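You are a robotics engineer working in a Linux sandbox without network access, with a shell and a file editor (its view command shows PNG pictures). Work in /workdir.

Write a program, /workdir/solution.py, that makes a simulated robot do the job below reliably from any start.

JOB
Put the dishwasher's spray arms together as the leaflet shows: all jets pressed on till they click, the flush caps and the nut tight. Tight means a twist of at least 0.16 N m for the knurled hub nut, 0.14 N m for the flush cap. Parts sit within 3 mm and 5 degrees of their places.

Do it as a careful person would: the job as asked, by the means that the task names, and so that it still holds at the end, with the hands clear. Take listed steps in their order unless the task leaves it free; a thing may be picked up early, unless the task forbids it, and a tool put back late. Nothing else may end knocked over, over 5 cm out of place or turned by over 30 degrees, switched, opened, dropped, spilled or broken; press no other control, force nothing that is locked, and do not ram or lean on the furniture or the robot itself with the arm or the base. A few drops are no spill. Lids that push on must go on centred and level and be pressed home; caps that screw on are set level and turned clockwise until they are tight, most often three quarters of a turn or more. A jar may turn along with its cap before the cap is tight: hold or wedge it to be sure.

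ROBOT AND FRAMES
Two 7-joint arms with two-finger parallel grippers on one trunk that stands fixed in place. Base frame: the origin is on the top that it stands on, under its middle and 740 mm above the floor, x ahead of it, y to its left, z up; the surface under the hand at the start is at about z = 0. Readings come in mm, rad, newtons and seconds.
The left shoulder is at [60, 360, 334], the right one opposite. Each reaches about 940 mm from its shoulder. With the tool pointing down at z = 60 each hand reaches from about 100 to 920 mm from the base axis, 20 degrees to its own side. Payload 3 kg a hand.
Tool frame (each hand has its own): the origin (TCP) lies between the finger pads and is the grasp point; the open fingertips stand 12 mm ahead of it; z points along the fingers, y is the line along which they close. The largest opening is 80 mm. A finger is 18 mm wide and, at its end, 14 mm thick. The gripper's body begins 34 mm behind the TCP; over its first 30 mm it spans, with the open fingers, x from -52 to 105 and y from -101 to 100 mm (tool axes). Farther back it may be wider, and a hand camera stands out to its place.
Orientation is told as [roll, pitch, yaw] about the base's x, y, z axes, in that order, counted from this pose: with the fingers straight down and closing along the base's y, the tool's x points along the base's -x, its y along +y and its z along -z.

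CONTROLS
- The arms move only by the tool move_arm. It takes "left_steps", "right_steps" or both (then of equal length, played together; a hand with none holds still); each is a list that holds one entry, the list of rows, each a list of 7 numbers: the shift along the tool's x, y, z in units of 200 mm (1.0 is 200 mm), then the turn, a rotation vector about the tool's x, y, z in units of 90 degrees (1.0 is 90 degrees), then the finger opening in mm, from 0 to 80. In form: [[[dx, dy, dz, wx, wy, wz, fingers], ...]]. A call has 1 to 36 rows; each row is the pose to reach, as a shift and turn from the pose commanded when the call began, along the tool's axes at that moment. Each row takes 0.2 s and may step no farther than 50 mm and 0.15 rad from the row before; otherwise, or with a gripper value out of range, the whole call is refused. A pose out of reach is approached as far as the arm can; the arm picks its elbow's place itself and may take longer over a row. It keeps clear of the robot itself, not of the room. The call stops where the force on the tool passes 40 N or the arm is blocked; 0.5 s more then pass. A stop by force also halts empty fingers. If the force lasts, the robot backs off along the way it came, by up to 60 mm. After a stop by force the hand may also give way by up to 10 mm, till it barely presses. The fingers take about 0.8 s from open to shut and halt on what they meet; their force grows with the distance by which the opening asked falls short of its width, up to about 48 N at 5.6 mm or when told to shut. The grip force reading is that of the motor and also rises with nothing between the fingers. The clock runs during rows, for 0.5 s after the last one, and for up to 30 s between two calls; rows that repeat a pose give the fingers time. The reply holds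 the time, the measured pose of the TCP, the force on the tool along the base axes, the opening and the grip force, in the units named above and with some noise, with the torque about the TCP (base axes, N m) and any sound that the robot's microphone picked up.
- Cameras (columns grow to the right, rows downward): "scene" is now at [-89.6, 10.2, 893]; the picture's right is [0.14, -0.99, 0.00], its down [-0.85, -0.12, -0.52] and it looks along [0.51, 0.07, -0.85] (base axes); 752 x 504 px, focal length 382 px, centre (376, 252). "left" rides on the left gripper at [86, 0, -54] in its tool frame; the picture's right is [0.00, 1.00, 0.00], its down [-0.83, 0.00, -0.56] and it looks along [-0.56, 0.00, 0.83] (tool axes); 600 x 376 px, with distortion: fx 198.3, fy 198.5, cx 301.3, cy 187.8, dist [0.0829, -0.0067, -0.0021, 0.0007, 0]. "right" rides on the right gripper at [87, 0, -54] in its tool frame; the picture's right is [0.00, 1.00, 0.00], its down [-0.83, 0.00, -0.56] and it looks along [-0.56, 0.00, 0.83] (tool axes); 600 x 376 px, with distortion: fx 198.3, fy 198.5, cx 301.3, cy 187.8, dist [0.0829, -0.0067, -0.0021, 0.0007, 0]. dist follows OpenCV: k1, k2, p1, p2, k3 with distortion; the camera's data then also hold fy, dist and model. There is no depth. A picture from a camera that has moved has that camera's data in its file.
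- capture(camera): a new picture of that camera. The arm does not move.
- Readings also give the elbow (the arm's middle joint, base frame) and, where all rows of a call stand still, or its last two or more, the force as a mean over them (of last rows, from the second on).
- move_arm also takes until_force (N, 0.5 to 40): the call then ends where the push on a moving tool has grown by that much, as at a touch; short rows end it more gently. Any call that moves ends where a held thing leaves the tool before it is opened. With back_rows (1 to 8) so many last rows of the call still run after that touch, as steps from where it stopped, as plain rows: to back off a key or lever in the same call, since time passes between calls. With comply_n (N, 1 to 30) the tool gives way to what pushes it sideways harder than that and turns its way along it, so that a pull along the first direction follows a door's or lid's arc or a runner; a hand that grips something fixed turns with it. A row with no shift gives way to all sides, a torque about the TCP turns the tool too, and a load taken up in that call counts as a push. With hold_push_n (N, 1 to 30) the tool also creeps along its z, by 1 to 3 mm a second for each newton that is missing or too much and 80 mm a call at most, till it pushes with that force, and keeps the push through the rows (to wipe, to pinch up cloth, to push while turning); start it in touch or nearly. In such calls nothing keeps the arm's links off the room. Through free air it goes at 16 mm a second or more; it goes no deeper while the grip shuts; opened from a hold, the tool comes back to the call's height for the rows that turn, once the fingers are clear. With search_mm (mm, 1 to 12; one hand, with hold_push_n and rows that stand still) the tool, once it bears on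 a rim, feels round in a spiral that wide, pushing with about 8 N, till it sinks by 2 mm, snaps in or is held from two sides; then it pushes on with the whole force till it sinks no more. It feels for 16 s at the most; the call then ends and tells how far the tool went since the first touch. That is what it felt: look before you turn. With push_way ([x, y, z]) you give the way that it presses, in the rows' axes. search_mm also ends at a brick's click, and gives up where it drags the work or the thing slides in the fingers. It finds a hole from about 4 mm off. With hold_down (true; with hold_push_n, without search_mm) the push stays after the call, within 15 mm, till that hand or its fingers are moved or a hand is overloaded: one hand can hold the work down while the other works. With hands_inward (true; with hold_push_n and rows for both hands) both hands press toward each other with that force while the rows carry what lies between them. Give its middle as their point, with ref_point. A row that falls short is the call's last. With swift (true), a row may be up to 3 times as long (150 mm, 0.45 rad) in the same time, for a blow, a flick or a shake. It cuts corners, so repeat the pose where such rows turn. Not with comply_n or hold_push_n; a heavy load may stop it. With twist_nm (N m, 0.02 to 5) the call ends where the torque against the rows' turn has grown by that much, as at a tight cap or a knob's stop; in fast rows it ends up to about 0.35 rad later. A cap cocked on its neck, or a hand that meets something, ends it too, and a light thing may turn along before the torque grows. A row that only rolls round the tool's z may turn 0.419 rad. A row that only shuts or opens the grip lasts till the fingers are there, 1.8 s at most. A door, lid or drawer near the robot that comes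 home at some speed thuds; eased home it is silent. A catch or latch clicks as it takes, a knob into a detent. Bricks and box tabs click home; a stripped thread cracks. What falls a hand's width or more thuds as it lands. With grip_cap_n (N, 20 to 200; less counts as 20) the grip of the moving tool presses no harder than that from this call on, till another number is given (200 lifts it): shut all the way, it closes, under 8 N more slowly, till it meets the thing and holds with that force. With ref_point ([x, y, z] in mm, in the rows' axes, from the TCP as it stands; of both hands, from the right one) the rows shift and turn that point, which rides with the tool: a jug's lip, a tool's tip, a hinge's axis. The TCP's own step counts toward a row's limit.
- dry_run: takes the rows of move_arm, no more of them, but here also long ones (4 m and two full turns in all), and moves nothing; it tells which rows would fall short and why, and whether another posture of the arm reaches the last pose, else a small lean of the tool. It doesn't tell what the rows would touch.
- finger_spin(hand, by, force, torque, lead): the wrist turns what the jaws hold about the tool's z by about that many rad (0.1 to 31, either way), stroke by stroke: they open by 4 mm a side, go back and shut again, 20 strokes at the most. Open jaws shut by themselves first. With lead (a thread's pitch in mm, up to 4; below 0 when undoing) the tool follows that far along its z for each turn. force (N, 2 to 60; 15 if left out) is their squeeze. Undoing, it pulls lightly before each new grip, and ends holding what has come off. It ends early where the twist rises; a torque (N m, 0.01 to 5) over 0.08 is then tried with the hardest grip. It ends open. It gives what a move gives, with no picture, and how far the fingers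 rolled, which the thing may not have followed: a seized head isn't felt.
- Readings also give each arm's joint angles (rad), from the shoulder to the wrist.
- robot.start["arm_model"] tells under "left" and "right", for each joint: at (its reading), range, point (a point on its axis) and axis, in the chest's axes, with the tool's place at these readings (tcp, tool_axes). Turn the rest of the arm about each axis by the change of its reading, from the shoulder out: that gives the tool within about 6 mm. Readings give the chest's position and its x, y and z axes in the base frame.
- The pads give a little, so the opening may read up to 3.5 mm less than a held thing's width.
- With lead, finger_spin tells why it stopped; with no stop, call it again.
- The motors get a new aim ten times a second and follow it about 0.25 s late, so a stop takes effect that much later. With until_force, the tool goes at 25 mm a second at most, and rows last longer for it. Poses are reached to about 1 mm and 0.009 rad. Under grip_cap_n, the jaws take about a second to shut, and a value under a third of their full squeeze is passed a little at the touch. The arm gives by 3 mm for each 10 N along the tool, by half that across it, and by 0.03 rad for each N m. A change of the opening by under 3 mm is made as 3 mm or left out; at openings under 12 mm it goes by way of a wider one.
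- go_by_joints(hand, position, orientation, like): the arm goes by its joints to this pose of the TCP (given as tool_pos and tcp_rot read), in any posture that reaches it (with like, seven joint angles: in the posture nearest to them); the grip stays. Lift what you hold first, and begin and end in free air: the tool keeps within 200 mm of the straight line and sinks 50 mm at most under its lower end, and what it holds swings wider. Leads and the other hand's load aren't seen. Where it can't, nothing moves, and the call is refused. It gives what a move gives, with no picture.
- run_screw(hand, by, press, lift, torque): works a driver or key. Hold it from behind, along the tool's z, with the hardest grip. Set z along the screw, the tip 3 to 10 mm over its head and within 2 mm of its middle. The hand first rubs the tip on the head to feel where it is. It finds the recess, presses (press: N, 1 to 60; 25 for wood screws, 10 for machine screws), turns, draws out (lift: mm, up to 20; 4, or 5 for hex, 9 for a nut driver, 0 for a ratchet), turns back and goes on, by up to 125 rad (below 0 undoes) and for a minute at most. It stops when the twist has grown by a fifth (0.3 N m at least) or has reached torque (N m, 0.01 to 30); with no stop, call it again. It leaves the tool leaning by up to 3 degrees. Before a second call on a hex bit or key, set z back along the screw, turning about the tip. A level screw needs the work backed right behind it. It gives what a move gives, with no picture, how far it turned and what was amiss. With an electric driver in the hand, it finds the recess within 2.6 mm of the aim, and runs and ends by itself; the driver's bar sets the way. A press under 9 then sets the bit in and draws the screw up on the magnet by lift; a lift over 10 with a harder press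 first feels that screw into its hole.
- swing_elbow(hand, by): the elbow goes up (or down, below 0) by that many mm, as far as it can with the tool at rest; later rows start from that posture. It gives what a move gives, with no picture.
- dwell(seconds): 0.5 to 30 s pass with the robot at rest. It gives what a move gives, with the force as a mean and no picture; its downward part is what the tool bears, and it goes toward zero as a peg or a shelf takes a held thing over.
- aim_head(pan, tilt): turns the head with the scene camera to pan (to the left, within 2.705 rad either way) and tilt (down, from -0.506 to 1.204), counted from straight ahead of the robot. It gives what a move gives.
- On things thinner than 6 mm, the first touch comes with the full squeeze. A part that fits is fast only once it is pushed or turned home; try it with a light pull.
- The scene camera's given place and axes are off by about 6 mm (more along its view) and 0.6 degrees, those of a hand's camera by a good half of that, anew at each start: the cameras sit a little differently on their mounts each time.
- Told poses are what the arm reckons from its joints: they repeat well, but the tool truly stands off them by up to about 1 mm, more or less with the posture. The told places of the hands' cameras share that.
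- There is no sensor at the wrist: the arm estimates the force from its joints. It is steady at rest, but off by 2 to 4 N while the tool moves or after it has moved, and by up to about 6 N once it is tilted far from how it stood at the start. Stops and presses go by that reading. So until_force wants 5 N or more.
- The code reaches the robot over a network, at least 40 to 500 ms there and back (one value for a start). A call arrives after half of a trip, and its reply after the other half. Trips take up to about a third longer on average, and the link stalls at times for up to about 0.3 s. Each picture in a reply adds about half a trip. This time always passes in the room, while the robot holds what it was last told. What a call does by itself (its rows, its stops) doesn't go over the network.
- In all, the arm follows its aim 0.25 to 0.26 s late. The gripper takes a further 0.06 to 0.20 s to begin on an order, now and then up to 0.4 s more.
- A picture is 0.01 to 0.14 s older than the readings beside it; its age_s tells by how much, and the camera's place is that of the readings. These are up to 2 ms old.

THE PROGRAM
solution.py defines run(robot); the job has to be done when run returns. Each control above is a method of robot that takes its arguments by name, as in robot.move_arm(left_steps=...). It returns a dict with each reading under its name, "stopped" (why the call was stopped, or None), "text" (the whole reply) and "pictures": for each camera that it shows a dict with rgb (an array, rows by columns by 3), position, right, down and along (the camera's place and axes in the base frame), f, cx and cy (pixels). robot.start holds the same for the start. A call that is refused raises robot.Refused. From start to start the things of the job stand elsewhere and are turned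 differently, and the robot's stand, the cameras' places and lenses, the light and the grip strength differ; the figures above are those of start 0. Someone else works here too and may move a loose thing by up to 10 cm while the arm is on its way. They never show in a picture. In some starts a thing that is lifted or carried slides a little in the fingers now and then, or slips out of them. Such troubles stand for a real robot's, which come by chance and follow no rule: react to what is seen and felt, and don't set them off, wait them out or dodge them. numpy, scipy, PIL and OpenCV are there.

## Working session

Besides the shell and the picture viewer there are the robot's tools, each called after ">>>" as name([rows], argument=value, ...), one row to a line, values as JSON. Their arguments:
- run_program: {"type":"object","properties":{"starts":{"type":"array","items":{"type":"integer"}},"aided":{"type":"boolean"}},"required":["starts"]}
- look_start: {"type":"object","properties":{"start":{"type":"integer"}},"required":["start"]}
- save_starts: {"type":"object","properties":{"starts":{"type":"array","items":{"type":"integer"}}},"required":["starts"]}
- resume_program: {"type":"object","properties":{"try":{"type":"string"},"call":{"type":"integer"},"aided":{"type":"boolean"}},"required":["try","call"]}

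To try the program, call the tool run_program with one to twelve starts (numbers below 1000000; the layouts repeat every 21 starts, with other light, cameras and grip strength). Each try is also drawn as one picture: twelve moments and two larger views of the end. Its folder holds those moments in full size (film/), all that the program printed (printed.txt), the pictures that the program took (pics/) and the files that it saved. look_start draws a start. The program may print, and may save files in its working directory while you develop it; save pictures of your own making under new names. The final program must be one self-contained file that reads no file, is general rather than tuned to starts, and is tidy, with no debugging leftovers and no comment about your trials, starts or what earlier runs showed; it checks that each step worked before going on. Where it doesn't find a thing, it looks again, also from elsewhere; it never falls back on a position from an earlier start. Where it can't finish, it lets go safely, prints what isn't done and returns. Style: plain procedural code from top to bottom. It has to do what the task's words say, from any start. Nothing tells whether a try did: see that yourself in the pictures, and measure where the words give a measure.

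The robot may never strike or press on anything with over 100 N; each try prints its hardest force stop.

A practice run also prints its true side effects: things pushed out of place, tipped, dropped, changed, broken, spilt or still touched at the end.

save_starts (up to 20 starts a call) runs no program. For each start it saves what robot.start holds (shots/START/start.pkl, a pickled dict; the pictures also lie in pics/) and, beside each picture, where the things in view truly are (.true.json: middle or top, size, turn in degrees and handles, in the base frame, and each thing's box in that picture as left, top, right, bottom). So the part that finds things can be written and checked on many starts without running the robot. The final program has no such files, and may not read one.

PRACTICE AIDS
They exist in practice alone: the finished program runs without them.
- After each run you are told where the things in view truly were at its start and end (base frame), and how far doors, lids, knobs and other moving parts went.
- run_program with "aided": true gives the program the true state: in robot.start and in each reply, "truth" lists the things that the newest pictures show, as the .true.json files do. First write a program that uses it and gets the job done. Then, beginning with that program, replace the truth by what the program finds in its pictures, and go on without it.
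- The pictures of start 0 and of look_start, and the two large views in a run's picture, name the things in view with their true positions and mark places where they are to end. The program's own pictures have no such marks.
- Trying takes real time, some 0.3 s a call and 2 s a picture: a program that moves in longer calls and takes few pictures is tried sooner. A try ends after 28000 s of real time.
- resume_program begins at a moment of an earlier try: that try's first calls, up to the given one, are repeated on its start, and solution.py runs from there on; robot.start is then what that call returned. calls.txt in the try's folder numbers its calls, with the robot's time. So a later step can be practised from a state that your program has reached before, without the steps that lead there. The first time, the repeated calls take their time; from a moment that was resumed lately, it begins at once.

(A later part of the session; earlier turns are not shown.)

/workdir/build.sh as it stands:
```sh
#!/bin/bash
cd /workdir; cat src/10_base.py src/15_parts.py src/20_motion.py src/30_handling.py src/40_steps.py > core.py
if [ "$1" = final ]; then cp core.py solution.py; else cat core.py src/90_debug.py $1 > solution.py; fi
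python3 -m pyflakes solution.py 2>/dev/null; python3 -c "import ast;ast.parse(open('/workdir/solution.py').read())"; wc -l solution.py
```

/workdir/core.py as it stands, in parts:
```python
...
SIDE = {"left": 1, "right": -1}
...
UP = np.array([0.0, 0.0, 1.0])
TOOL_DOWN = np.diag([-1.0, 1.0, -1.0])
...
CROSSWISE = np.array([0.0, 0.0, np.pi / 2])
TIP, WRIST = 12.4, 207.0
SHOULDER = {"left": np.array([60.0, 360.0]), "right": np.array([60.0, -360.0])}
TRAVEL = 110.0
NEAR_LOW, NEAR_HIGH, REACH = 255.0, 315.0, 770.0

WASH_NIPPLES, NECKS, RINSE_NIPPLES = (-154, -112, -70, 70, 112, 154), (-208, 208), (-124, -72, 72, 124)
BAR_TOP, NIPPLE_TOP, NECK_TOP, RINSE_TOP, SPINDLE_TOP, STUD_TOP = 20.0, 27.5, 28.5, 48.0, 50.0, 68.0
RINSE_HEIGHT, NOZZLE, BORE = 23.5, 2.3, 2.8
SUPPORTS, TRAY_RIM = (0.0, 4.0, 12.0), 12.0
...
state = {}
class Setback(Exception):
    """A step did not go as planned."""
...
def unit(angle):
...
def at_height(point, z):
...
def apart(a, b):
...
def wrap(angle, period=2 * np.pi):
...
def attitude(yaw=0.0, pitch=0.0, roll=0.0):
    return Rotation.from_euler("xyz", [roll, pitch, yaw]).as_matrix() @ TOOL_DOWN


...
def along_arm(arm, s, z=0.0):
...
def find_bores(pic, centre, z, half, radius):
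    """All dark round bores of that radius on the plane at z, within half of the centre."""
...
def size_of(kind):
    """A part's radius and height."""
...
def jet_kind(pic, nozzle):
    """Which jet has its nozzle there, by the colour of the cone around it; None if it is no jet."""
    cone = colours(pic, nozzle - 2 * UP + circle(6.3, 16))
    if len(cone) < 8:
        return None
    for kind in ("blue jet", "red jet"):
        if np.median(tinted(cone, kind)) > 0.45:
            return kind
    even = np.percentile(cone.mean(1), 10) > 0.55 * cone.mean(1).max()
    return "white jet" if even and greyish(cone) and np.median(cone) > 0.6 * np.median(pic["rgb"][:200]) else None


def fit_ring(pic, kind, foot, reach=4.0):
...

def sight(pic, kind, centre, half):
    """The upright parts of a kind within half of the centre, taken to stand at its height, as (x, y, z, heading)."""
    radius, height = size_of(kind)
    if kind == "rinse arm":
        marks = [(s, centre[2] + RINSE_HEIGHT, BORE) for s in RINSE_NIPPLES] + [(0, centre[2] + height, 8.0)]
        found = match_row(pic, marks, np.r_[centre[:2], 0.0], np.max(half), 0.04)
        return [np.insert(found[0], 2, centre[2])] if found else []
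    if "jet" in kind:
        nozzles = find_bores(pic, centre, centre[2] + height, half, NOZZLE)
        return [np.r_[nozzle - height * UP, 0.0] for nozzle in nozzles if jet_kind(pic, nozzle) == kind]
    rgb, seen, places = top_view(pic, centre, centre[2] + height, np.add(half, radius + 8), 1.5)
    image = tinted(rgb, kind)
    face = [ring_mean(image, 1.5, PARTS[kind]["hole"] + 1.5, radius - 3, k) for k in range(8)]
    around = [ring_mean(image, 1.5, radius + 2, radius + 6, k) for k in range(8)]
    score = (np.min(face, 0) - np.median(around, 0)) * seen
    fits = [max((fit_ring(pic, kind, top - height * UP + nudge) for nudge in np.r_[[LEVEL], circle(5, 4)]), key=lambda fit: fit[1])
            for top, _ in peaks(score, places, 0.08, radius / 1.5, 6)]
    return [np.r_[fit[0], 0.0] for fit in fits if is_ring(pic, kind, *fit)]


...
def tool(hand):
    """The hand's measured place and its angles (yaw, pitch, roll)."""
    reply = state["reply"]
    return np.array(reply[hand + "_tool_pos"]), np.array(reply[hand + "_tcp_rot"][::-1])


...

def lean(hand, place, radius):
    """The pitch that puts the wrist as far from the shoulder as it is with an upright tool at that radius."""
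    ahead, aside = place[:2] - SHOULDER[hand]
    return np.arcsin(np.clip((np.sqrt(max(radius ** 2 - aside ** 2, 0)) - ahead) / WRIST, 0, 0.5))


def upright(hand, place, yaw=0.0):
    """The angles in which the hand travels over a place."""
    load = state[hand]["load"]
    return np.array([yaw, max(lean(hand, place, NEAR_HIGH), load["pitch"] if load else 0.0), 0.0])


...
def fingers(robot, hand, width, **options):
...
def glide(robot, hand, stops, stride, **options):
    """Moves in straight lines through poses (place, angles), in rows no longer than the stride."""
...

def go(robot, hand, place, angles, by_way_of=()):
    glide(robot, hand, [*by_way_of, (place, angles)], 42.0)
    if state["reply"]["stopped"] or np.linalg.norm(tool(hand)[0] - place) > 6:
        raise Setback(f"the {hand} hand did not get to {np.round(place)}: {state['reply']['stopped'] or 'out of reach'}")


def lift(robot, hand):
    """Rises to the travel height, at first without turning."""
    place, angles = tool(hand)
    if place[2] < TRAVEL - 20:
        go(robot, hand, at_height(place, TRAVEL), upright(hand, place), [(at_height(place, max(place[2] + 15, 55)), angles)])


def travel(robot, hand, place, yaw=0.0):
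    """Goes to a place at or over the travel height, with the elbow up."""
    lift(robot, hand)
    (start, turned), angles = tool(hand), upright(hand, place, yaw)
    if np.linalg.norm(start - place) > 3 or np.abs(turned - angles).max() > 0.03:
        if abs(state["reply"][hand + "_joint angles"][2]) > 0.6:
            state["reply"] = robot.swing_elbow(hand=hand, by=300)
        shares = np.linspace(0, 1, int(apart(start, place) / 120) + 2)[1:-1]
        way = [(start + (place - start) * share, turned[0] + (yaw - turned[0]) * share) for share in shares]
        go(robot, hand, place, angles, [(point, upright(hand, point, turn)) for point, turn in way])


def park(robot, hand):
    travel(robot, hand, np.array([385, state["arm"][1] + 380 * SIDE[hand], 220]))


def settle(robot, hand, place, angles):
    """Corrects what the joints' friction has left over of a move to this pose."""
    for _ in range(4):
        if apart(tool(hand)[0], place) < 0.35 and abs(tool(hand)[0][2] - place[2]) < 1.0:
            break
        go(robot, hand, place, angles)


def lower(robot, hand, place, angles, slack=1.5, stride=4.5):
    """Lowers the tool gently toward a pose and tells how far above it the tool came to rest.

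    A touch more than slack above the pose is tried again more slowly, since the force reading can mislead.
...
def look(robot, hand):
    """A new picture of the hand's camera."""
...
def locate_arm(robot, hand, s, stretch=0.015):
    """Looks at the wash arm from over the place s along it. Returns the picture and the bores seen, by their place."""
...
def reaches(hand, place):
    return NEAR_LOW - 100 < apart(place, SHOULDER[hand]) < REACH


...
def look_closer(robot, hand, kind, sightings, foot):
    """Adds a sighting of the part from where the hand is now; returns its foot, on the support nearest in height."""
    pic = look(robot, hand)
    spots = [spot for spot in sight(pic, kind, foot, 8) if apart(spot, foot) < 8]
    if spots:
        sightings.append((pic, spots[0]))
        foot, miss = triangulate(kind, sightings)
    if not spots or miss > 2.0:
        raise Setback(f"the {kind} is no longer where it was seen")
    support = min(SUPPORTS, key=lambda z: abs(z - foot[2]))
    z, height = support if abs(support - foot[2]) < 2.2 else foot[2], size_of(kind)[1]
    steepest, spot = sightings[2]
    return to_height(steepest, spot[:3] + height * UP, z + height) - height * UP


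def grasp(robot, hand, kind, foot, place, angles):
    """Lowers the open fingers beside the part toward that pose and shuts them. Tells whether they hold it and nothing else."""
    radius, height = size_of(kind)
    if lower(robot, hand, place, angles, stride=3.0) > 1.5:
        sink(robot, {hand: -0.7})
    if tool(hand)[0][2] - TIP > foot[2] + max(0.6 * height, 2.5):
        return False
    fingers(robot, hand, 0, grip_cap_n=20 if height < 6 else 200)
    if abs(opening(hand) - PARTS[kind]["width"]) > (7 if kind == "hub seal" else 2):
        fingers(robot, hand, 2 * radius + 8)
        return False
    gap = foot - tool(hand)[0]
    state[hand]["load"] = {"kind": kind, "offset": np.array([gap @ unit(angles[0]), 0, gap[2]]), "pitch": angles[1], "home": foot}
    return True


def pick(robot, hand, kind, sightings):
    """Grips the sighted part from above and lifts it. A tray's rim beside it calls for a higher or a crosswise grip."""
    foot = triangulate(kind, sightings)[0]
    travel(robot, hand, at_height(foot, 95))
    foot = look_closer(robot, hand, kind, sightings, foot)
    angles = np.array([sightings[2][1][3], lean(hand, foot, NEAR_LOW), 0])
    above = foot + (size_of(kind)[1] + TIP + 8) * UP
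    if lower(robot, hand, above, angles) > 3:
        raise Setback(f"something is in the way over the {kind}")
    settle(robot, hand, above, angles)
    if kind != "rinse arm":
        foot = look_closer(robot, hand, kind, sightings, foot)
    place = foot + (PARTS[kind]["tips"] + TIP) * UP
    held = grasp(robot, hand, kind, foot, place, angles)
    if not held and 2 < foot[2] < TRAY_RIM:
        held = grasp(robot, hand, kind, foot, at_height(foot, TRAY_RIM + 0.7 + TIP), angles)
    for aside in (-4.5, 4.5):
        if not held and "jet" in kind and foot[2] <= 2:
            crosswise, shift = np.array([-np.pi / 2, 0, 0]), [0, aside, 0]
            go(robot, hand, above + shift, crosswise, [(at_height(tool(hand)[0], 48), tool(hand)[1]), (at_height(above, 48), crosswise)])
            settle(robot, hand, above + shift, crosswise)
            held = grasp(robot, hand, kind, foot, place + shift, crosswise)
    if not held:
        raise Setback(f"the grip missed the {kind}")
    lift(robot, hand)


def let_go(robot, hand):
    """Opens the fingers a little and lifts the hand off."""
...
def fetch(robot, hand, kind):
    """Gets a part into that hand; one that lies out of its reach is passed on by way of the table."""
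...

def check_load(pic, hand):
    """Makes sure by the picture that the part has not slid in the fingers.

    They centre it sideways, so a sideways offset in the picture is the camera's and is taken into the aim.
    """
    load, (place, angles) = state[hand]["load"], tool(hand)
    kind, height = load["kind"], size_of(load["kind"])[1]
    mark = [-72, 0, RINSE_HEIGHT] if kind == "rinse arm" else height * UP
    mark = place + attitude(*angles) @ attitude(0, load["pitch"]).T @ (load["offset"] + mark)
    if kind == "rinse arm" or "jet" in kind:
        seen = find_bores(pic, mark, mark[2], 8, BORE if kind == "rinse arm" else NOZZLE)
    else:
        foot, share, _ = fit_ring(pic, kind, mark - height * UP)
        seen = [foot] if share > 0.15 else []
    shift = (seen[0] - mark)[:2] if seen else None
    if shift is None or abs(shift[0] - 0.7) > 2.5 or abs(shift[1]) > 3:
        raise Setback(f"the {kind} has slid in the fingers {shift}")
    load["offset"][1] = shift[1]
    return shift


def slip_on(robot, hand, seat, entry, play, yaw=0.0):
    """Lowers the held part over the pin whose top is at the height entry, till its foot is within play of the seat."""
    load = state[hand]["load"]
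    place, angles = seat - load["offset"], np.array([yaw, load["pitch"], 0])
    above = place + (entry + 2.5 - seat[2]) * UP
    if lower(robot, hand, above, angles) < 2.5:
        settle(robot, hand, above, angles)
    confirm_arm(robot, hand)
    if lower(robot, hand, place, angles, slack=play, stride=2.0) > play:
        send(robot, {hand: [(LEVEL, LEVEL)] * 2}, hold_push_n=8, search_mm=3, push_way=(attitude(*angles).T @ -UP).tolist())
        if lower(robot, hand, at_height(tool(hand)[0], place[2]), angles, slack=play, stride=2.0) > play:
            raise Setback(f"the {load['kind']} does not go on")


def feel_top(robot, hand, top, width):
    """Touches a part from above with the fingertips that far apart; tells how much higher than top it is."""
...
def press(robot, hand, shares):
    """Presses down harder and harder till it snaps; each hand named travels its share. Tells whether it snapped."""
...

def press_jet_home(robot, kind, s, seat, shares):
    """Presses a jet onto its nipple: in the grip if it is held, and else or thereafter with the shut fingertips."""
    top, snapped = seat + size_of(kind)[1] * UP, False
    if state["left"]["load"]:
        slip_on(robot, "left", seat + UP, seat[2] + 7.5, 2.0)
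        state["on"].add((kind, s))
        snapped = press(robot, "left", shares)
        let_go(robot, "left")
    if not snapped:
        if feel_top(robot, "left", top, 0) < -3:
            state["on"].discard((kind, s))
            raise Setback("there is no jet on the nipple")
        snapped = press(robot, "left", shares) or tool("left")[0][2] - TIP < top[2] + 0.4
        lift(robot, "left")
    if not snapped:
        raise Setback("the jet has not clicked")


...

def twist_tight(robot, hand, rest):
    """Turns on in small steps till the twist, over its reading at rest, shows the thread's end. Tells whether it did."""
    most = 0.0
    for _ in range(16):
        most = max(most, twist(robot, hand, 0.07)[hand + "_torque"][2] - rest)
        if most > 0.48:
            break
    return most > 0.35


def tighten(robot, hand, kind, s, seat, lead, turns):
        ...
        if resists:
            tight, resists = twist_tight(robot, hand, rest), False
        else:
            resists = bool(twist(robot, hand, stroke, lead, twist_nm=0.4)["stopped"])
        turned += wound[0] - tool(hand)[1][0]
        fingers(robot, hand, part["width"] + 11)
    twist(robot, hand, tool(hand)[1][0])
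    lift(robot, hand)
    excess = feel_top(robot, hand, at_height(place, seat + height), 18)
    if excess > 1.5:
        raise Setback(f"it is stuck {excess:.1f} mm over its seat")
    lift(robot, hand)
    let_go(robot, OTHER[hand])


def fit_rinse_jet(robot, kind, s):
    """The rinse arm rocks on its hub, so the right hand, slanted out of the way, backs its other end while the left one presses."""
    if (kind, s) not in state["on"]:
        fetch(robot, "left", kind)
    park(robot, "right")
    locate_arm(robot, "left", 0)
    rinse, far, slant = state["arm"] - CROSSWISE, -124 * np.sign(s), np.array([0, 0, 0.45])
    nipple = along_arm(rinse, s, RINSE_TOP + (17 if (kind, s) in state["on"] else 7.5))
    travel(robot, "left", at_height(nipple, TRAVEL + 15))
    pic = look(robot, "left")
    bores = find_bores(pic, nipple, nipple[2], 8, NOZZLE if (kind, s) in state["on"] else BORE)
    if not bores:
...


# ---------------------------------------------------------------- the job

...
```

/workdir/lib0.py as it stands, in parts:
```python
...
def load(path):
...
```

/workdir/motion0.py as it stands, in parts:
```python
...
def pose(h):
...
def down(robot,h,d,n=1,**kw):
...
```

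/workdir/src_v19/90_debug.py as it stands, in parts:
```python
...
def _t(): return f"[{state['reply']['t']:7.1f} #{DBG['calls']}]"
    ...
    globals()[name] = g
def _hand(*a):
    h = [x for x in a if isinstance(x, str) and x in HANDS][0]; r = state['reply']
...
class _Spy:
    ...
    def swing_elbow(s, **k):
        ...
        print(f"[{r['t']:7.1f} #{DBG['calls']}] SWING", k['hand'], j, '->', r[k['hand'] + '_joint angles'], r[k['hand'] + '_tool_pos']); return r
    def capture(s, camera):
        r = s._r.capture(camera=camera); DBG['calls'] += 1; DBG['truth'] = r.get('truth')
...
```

View /workdir/v/a.png

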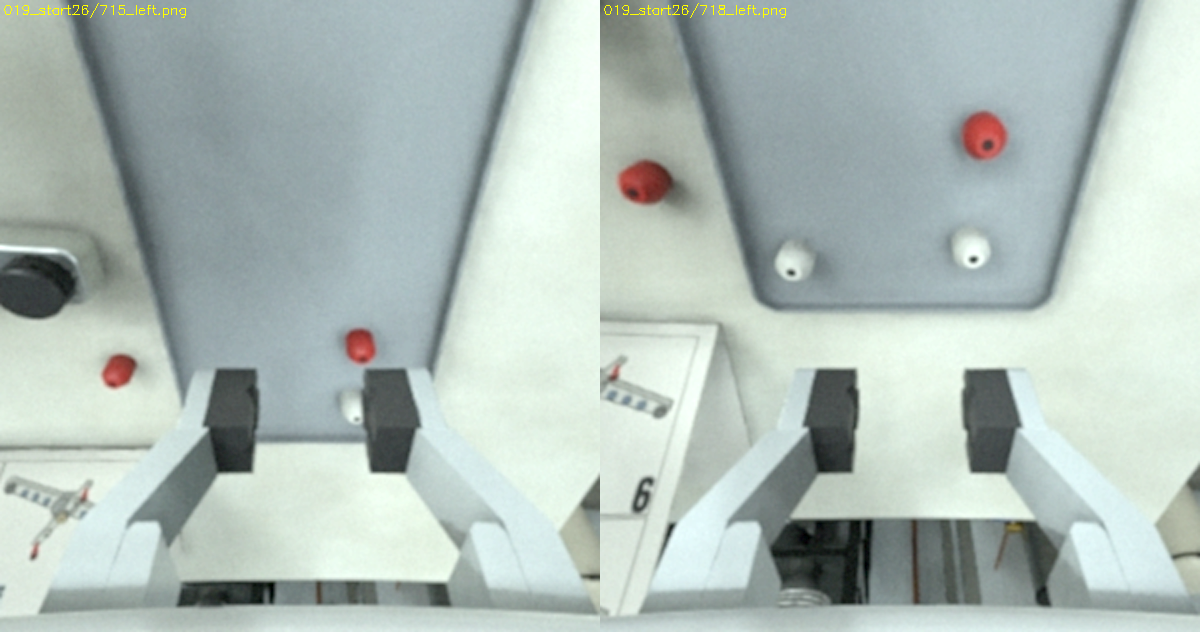

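```bash
cd /workdir && python3 - <<'E'
import re
def sub(f, old, new, n=1):
    t=open(f).read(); assert t.count(old)>=1, (f, old); assert n!=1 or t.count(old)==1, (f,'multi',old); open(f,'w').write(t.replace(old,new))
B,P,M,H,S='src/10_base.py','src/15_parts.py','src/20_motion.py','src/30_handling.py','src/40_steps.py'
sub(B,'''TIP, WRIST = 12.4, 207.0
SHOULDER = {"left": np.array([60.0, 360.0]), "right": np.array([60.0, -360.0])}
TRAVEL = 110.0
NEAR_LOW, NEAR_HIGH, REACH = 255.0, 315.0, 770.0
''','''TIP, FINGER, WRIST, WRIST_LINK = 12.4, 14.0, 207.0, 88.0
SHOULDER = {"left": np.array([60.0, 360.0, 334.0]), "right": np.array([60.0, -360.0, 334.0])}
FOLDED, NEAREST, FARTHEST = 226.0, 155.0, 770.0
TRAVEL, HIGH = 110.0, 220.0
''')
sub(B,'''    return Rotation.from_euler("xyz", [roll, pitch, yaw]).as_matrix() @ TOOL_DOWN
''','''    """The axes of a tool that is turned about itself by yaw, and then tilted about the base's x and y."""
    return Rotation.from_euler("zxy", [yaw, roll, pitch]).as_matrix() @ TOOL_DOWN


def angles_of(turn):
    """The yaw, pitch and roll of a tool that has made this turn from pointing straight down."""
    return turn.as_euler("zxy")[[0, 2, 1]]
''')
sub(P,'''def sight(pic, kind, centre, half):
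    """The upright parts of a kind within half of the centre, taken to stand at its height, as (x, y, z, heading)."""''',
'''def sight(pic, kind, centre, half, known=False):
    """The upright parts of a kind within half of the centre, taken to stand at its height, as (x, y, z, heading).

    A jet that is known to be there is not checked for its colour again.
    """''')
sub(P,'for nozzle in nozzles if jet_kind(pic, nozzle) == kind]','for nozzle in nozzles if known or jet_kind(pic, nozzle) == kind]')
sub(P,'> 0.55 * cone','> 0.5 * cone')
sub(M,'np.array(reply[hand + "_tcp_rot"][::-1])','angles_of(Rotation.from_euler("xyz", reply[hand + "_tcp_rot"]))')
t=open(M).read()
a,b=t.index('def lean('),t.index('def upright(')
t=t[:a]+'''def lean(hand, place, roll=0.0):
    """The least pitch that keeps the wrist so far from the shoulder that the elbow stays short of its stop."""
    for pitch in np.arange(0, 0.6, 0.02):
        back = -attitude(0, pitch, roll)[:, 2]
        wrist = place + WRIST * back - SHOULDER[hand]
        if np.hypot(wrist @ back, np.linalg.norm(np.cross(wrist, back)) - WRIST_LINK) > FOLDED:
            break
    return pitch


'''+t[b:]
t=t.replace('max(lean(hand, place, NEAR_HIGH), load','max(lean(hand, place), load')
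a,b=t.index('def go('),t.index('def settle(')
t=t[:a]+'''def go(robot, hand, place, angles, by_way_of=()):
    glide(robot, hand, [*by_way_of, (place, angles)], 42.0)
    if not state["reply"]["stopped"] and 6 < np.linalg.norm(tool(hand)[0] - place) and tool(hand)[0][2] > TRAVEL - 20:
        glide(robot, hand, [(place, angles)], 20.0)
    if state["reply"]["stopped"] or np.linalg.norm(tool(hand)[0] - place) > 6:
        raise Setback(f"the {hand} hand did not get to {np.round(place)}: {state['reply']['stopped'] or 'out of reach'}")


def lift(robot, hand):
    """Rises to the travel height, and turns no more than it must till the fingers are clear."""
    place, (yaw, pitch, roll) = tool(hand)
    if place[2] < TRAVEL - 20:
        clear, top = at_height(place, max(place[2] + 15, 55)), at_height(place, TRAVEL)
        go(robot, hand, top, upright(hand, top), [(clear, np.array([yaw, max(pitch, lean(hand, clear)), roll]))])


def untwist(robot, hand, most):
    """Brings an upper arm that is rolled by more than that back to the plain elbow-up posture, high over the table."""
    joints = state["reply"][hand + "_joint angles"]
    if abs(joints[2]) > most:
        place = at_height(tool(hand)[0], HIGH)
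        go(robot, hand, place, upright(hand, place))
        plain = [wrap(joints[0] + joints[2]), joints[1] * np.cos(joints[2]), 0, joints[3], 0, 0.6, joints[6] + joints[4]]
        try:
            state["reply"] = robot.go_by_joints(hand=hand, position=place.tolist(), orientation=state["reply"][hand + "_tcp_rot"],
                                                like=list(map(float, plain)))
        except robot.Refused:
            state["reply"] = robot.swing_elbow(hand=hand, by=300)


def travel(robot, hand, place, yaw=0.0):
    """Goes to a place at or over the travel height, with the elbow up."""
    lift(robot, hand)
    angles = upright(hand, place, yaw)
    if np.linalg.norm(tool(hand)[0] - place) > 3 or np.abs(tool(hand)[1] - angles).max() > 0.03:
        untwist(robot, hand, 1.3)
        if abs(state["reply"][hand + "_joint angles"][2]) > 0.8:
            state["reply"] = robot.swing_elbow(hand=hand, by=300)
        start, turned = tool(hand)
        shares = np.linspace(0, 1, int(apart(start, place) / 120) + 2)[1:-1]
        way = [(start + (place - start) * share, turned[0] + (yaw - turned[0]) * share) for share in shares]
        go(robot, hand, place, angles, [(point, upright(hand, point, turn)) for point, turn in way])


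def park(robot, hand):
    travel(robot, hand, np.array([385, state["arm"][1] + 380 * SIDE[hand], HIGH]))
    untwist(robot, hand, 0.6)


'''+t[b:]
open(M,'w').write(t)
sub(H,'return NEAR_LOW - 100 < apart(place, SHOULDER[hand]) < REACH','return NEAREST < apart(place, SHOULDER[hand]) < FARTHEST')
sub(H,'sight(pic, kind, foot, 8) if apart','sight(pic, kind, foot, 8, known=True) if apart')
sub(H,'''    support = min(SUPPORTS, key=lambda z: abs(z - foot[2]))
    z, height = support if abs(support - foot[2]) < 2.2 else foot[2], size_of(kind)[1]
''','''    z, height = foot[2] - 0.7, size_of(kind)[1]
    z = next((support for support in SUPPORTS if abs(support - z) <= 2), z)
''')
sub(H,'''"offset": np.array([gap @ unit(angles[0]), 0, gap[2]]), "pitch": angles[1], "home": foot}''','''"offset": np.array([gap @ unit(angles[0]), 0, gap[2]]),
                           "pitch": angles[1] * np.cos(angles[0]), "home": foot}''')
sub(H,'''    angles = np.array([sightings[2][1][3], lean(hand, foot, NEAR_LOW), 0])
    above = foot + (size_of(kind)[1] + TIP + 8) * UP
''','''    above = foot + (size_of(kind)[1] + TIP + 8) * UP
    angles = np.array([sightings[2][1][3], lean(hand, above), 0])
''')
sub(H,'crosswise, shift = np.array([-np.pi / 2, 0, 0]), [0, aside, 0]','crosswise, shift = angles - CROSSWISE[::-1], [0, aside, 0]')
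t=open(H).read()
a,b=t.index('def check_load('),t.index('def slip_on(')
t=t[:a]+'''def check_load(pic, hand):
    """Makes sure by the picture that the part has not slid in the fingers.

    They centre it sideways, so a sideways offset in the picture is the camera's: it goes into the mount and into the aim.
    """
    load, (place, angles) = state[hand]["load"], tool(hand)
    kind, height = load["kind"], size_of(load["kind"])[1]
    mark = [-72, 0, RINSE_HEIGHT] if kind == "rinse arm" else height * UP
    mark = place + attitude(*angles) @ attitude(0, load["pitch"]).T @ (load["offset"] + mark)
    if kind == "rinse arm" or "jet" in kind:
        seen = find_bores(pic, mark, mark[2], 10, BORE if kind == "rinse arm" else NOZZLE)
        if seen and apart(seen[0], mark + [0.7, 0, 0]) > 4.5:
            raise Setback(f"the {kind} has slid in the fingers")
    else:
        foot, share, _ = fit_ring(pic, kind, mark - height * UP)
        seen = [foot] if share > 0.15 else []
    if seen and kind != "rinse arm" and apart(seen[0], mark) < 3.5:
        load["offset"][1] = 0.6 * (seen[0] - mark)[1]
        state[hand]["mount"][0] -= load["offset"][1]
    return (seen[0] - mark)[:2] if seen else None #DEBUG


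'''+t[b:]
open(H,'w').write(t)
t=open(S).read()
a,b=t.index('def press_jet_home('),t.index('def twist_tight(')
t=t[:a]+'''def see_jet(pic, kind, s, seat):
    """Notes and tells whether the picture shows a jet standing on the nipple at s."""
    state["on"].discard((kind, s))
    if sight(pic, kind, seat + 0.5 * UP, 4):
        state["on"].add((kind, s))
    return (kind, s) in state["on"]


def press_jet_home(robot, kind, s, seat, shares):
    """Presses a jet onto its nipple: in the grip if it is held, and else or thereafter with the shut fingertips."""
    top, snapped = seat + size_of(kind)[1] * UP, False
    if state["left"]["load"]:
        slip_on(robot, "left", seat + UP, seat[2] + 7.5, 2.0)
        state["on"].add((kind, s))
        snapped = press(robot, "left", shares)
        let_go(robot, "left")
    if not snapped:
        if abs(feel_top(robot, "left", top, 0)) > 3.5:
            raise Setback("no jet is felt on the nipple")
        snapped = press(robot, "left", shares) or tool("left")[0][2] - TIP < top[2] + 0.4
        lift(robot, "left")
    if not snapped:
        raise Setback("the jet has not clicked")


def fit_blue_jet(robot, s):
    kind = "blue jet"
    pic, bores = locate_arm(robot, "left", s)
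    if not see_jet(pic, kind, s, along_arm(state["arm"], s, BAR_TOP)):
        fetch(robot, "left", kind)
        pic, bores = locate_arm(robot, "left", s)
        check_load(pic, "left")
    seat = at_height(bores[s], BAR_TOP) if state["left"]["load"] and s in bores else along_arm(state["arm"], s, BAR_TOP)
    press_jet_home(robot, kind, s, seat, {"left": 1.0})
    pic, _ = locate_arm(robot, "left", s)
    if not see_jet(pic, kind, s, along_arm(state["arm"], s, BAR_TOP)):
        raise Setback("the jet is not seen on its nipple")


def put_on(robot, hand, kind, s, rest, entry):
    """Puts a part loosely on the neck or the hub at s, where its foot is to rest at that height."""
    height = size_of(kind)[1]
    if (kind, s) not in state["on"] and apart(state["last seen"][kind], along_arm(state["arm"], s)) > 15:
        fetch(robot, hand, kind)
        pic, bores = locate_arm(robot, hand, s)
        check_load(pic, hand)
        seat = at_height(bores.get(s, along_arm(state["arm"], s)), rest + 1.0 * (height < 6))
        slip_on(robot, hand, seat, entry, 2.0, yaw=(state["arm"][2] - np.pi / 2) * (kind == "rinse arm"))
        let_go(robot, hand)
    state["on"].add((kind, s))
    locate_arm(robot, hand, s)
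    excess = feel_top(robot, hand, along_arm(state["arm"], s, rest + height), 22)
    if excess < -2.5:
        state["on"].discard((kind, s))
        state["last seen"][kind] = along_arm(state["arm"], s) - [30, 0, 0]
    if abs(excess) > 1.8:
        raise Setback(f"its top is {excess:.1f} mm off the height it should have")
    lift(robot, hand)


'''+t[b:]
t=t.replace('at_height(place, seat + height), 18)','at_height(place, seat + height), 22)')
a,b=t.index('def fit_rinse_jet('),t.index('# ---------------------------------------------------------------- the job')
t=t[:a]+'''def look_at_nipple(robot, kind, s):
    """Looks at the rinse arm's nipple at s from over it. Returns the picture and the rinse arm's pose."""
    locate_arm(robot, "left", 0)
    rinse = state["arm"] - CROSSWISE
    travel(robot, "left", along_arm(rinse, s, TRAVEL + 15))
    pic = look(robot, "left")
    capped = see_jet(pic, kind, s, along_arm(rinse, s, RINSE_TOP))
    nipple = along_arm(rinse, s, RINSE_TOP + (17 if capped else 7.5))
    bores = find_bores(pic, nipple, nipple[2], 8, NOZZLE if capped else BORE)
    if not bores:
        raise Setback("the nipple is not where it should be")
    rinse[2] += (bores[0] - nipple) @ unit(rinse[2] + np.pi / 2) / s
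    return pic, rinse


def slanted(place):
    """The right hand's pose at that place when it is rolled out of the left one's way."""
    return place, np.array([0, lean("right", place, SLANT), SLANT])


def fit_rinse_jet(robot, kind, s):
    """The rinse arm rocks on its hub, so the right hand backs its other end while the left one presses."""
    park(robot, "right")
    pic, rinse = look_at_nipple(robot, kind, s)
    if (kind, s) not in state["on"]:
        fetch(robot, "left", kind)
        park(robot, "right")
        pic, rinse = look_at_nipple(robot, kind, s)
        check_load(pic, "left")
    far = -124 * np.sign(s)
    touch = along_arm(rinse, far + 2 * np.sign(far), RINSE_TOP + (17 if ("red jet", far) in state["on"] else 7.5))
    angles = slanted(touch + 45 * UP)[1]
    backing = touch - attitude(*angles) @ [0, -FINGER, TIP]
    state["right"]["width"] = 0
    travel(robot, "right", backing + [0, -250, 50])
    try:
        go(robot, "right", backing + 25 * UP, angles, [slanted(backing + [0, -170, 50])])
        if lower(robot, "right", backing, angles) > 3:
            raise Setback("the right hand cannot get down on the rinse arm")
        press_jet_home(robot, kind, s, along_arm(rinse, s, RINSE_TOP), {"left": 1.0, "right": abs(s) / 126})
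    finally:
        away = backing + [0, -250, 50]
        go(robot, "right", away, upright("right", away), [slanted(at_height(tool("right")[0], backing[2] + 35)), slanted(away + [0, 80, 0])])
    look_at_nipple(robot, kind, s)
    if (kind, s) not in state["on"]:
        raise Setback("the jet is not seen on its nipple")


'''+t[b:]
open(S,'w').write(t)
sub(B,'TRAVEL, HIGH = 110.0, 220.0','TRAVEL, HIGH, SLANT = 110.0, 220.0, 0.45')
D='src/90_debug.py'
sub(D,"    def capture(s, camera):","""    def go_by_joints(s, **k):
        j = state['reply'][k['hand'] + '_joint angles']
        try: r = s._r.go_by_joints(**k)
        except s.Refused as e: print(_t(), 'JOINTS refused', j, e); raise
        DBG['calls'] += 1
        print(f"[{r['t']:7.1f} #{DBG['calls']}] JOINTS", k['hand'], j, '->', r[k['hand'] + '_joint angles'], r[k['hand'] + '_tool_pos'], r.get('stopped')); return r
    def capture(s, camera):""")
sub(D,"""def _hand""","""def _hand""")
E
./build.sh; grep -n 'NEAR_\|REACH' src/*.py; python3 - <<'E'
exec(open('/workdir/core.py').read())
for a in [(0.3,0.2,0.1),(2.9,0.1,0),(-1.57,0.3,0)]:
    print(angles_of(Rotation.from_matrix(attitude(*a)@TOOL_DOWN)))
for x in (315,335,355,380): print([round(lean('left',np.array([x,360,z])),2) for z in (21,41,55,95,110,130,220)])
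E
```

```text
1097 solution.py
[0.3 0.2 0.1]
[2.90000000e+00 1.00000000e-01 2.22044605e-16]
[-1.57  0.3   0.  ]
[np.float64(0.2), np.float64(0.24), np.float64(0.24), np.float64(0.28), np.float64(0.28), np.float64(0.28), np.float64(0.16)]
[np.float64(0.08), np.float64(0.14), np.float64(0.16), np.float64(0.18), np.float64(0.2), np.float64(0.18), np.float64(0.08)]
[np.float64(0.0), np.float64(0.02), np.float64(0.04), np.float64(0.1), np.float64(0.1), np.float64(0.1), np.float64(0.0)]
[np.float64(0.0), np.float64(0.0), np.float64(0.0), np.float64(0.0), np.float64(0.0), np.float64(0.0), np.float64(0.0)]
```

```bash
cd /workdir && python3 - <<'E'
f='src/40_steps.py'; t=open(f).read()
t=t.replace('''    if sight(pic, kind, seat + 0.5 * UP, 4):
''','''    if any(abs(spot[0] - seat[0]) < 3 and abs(spot[1] - seat[1]) < 8 for spot in sight(pic, kind, seat + 0.5 * UP, 6)):
''')
open(f,'w').write(t)
E
./build.sh; rm -rf src_v21; cp -r src src_v21
```

```text
1097 solution.py
```

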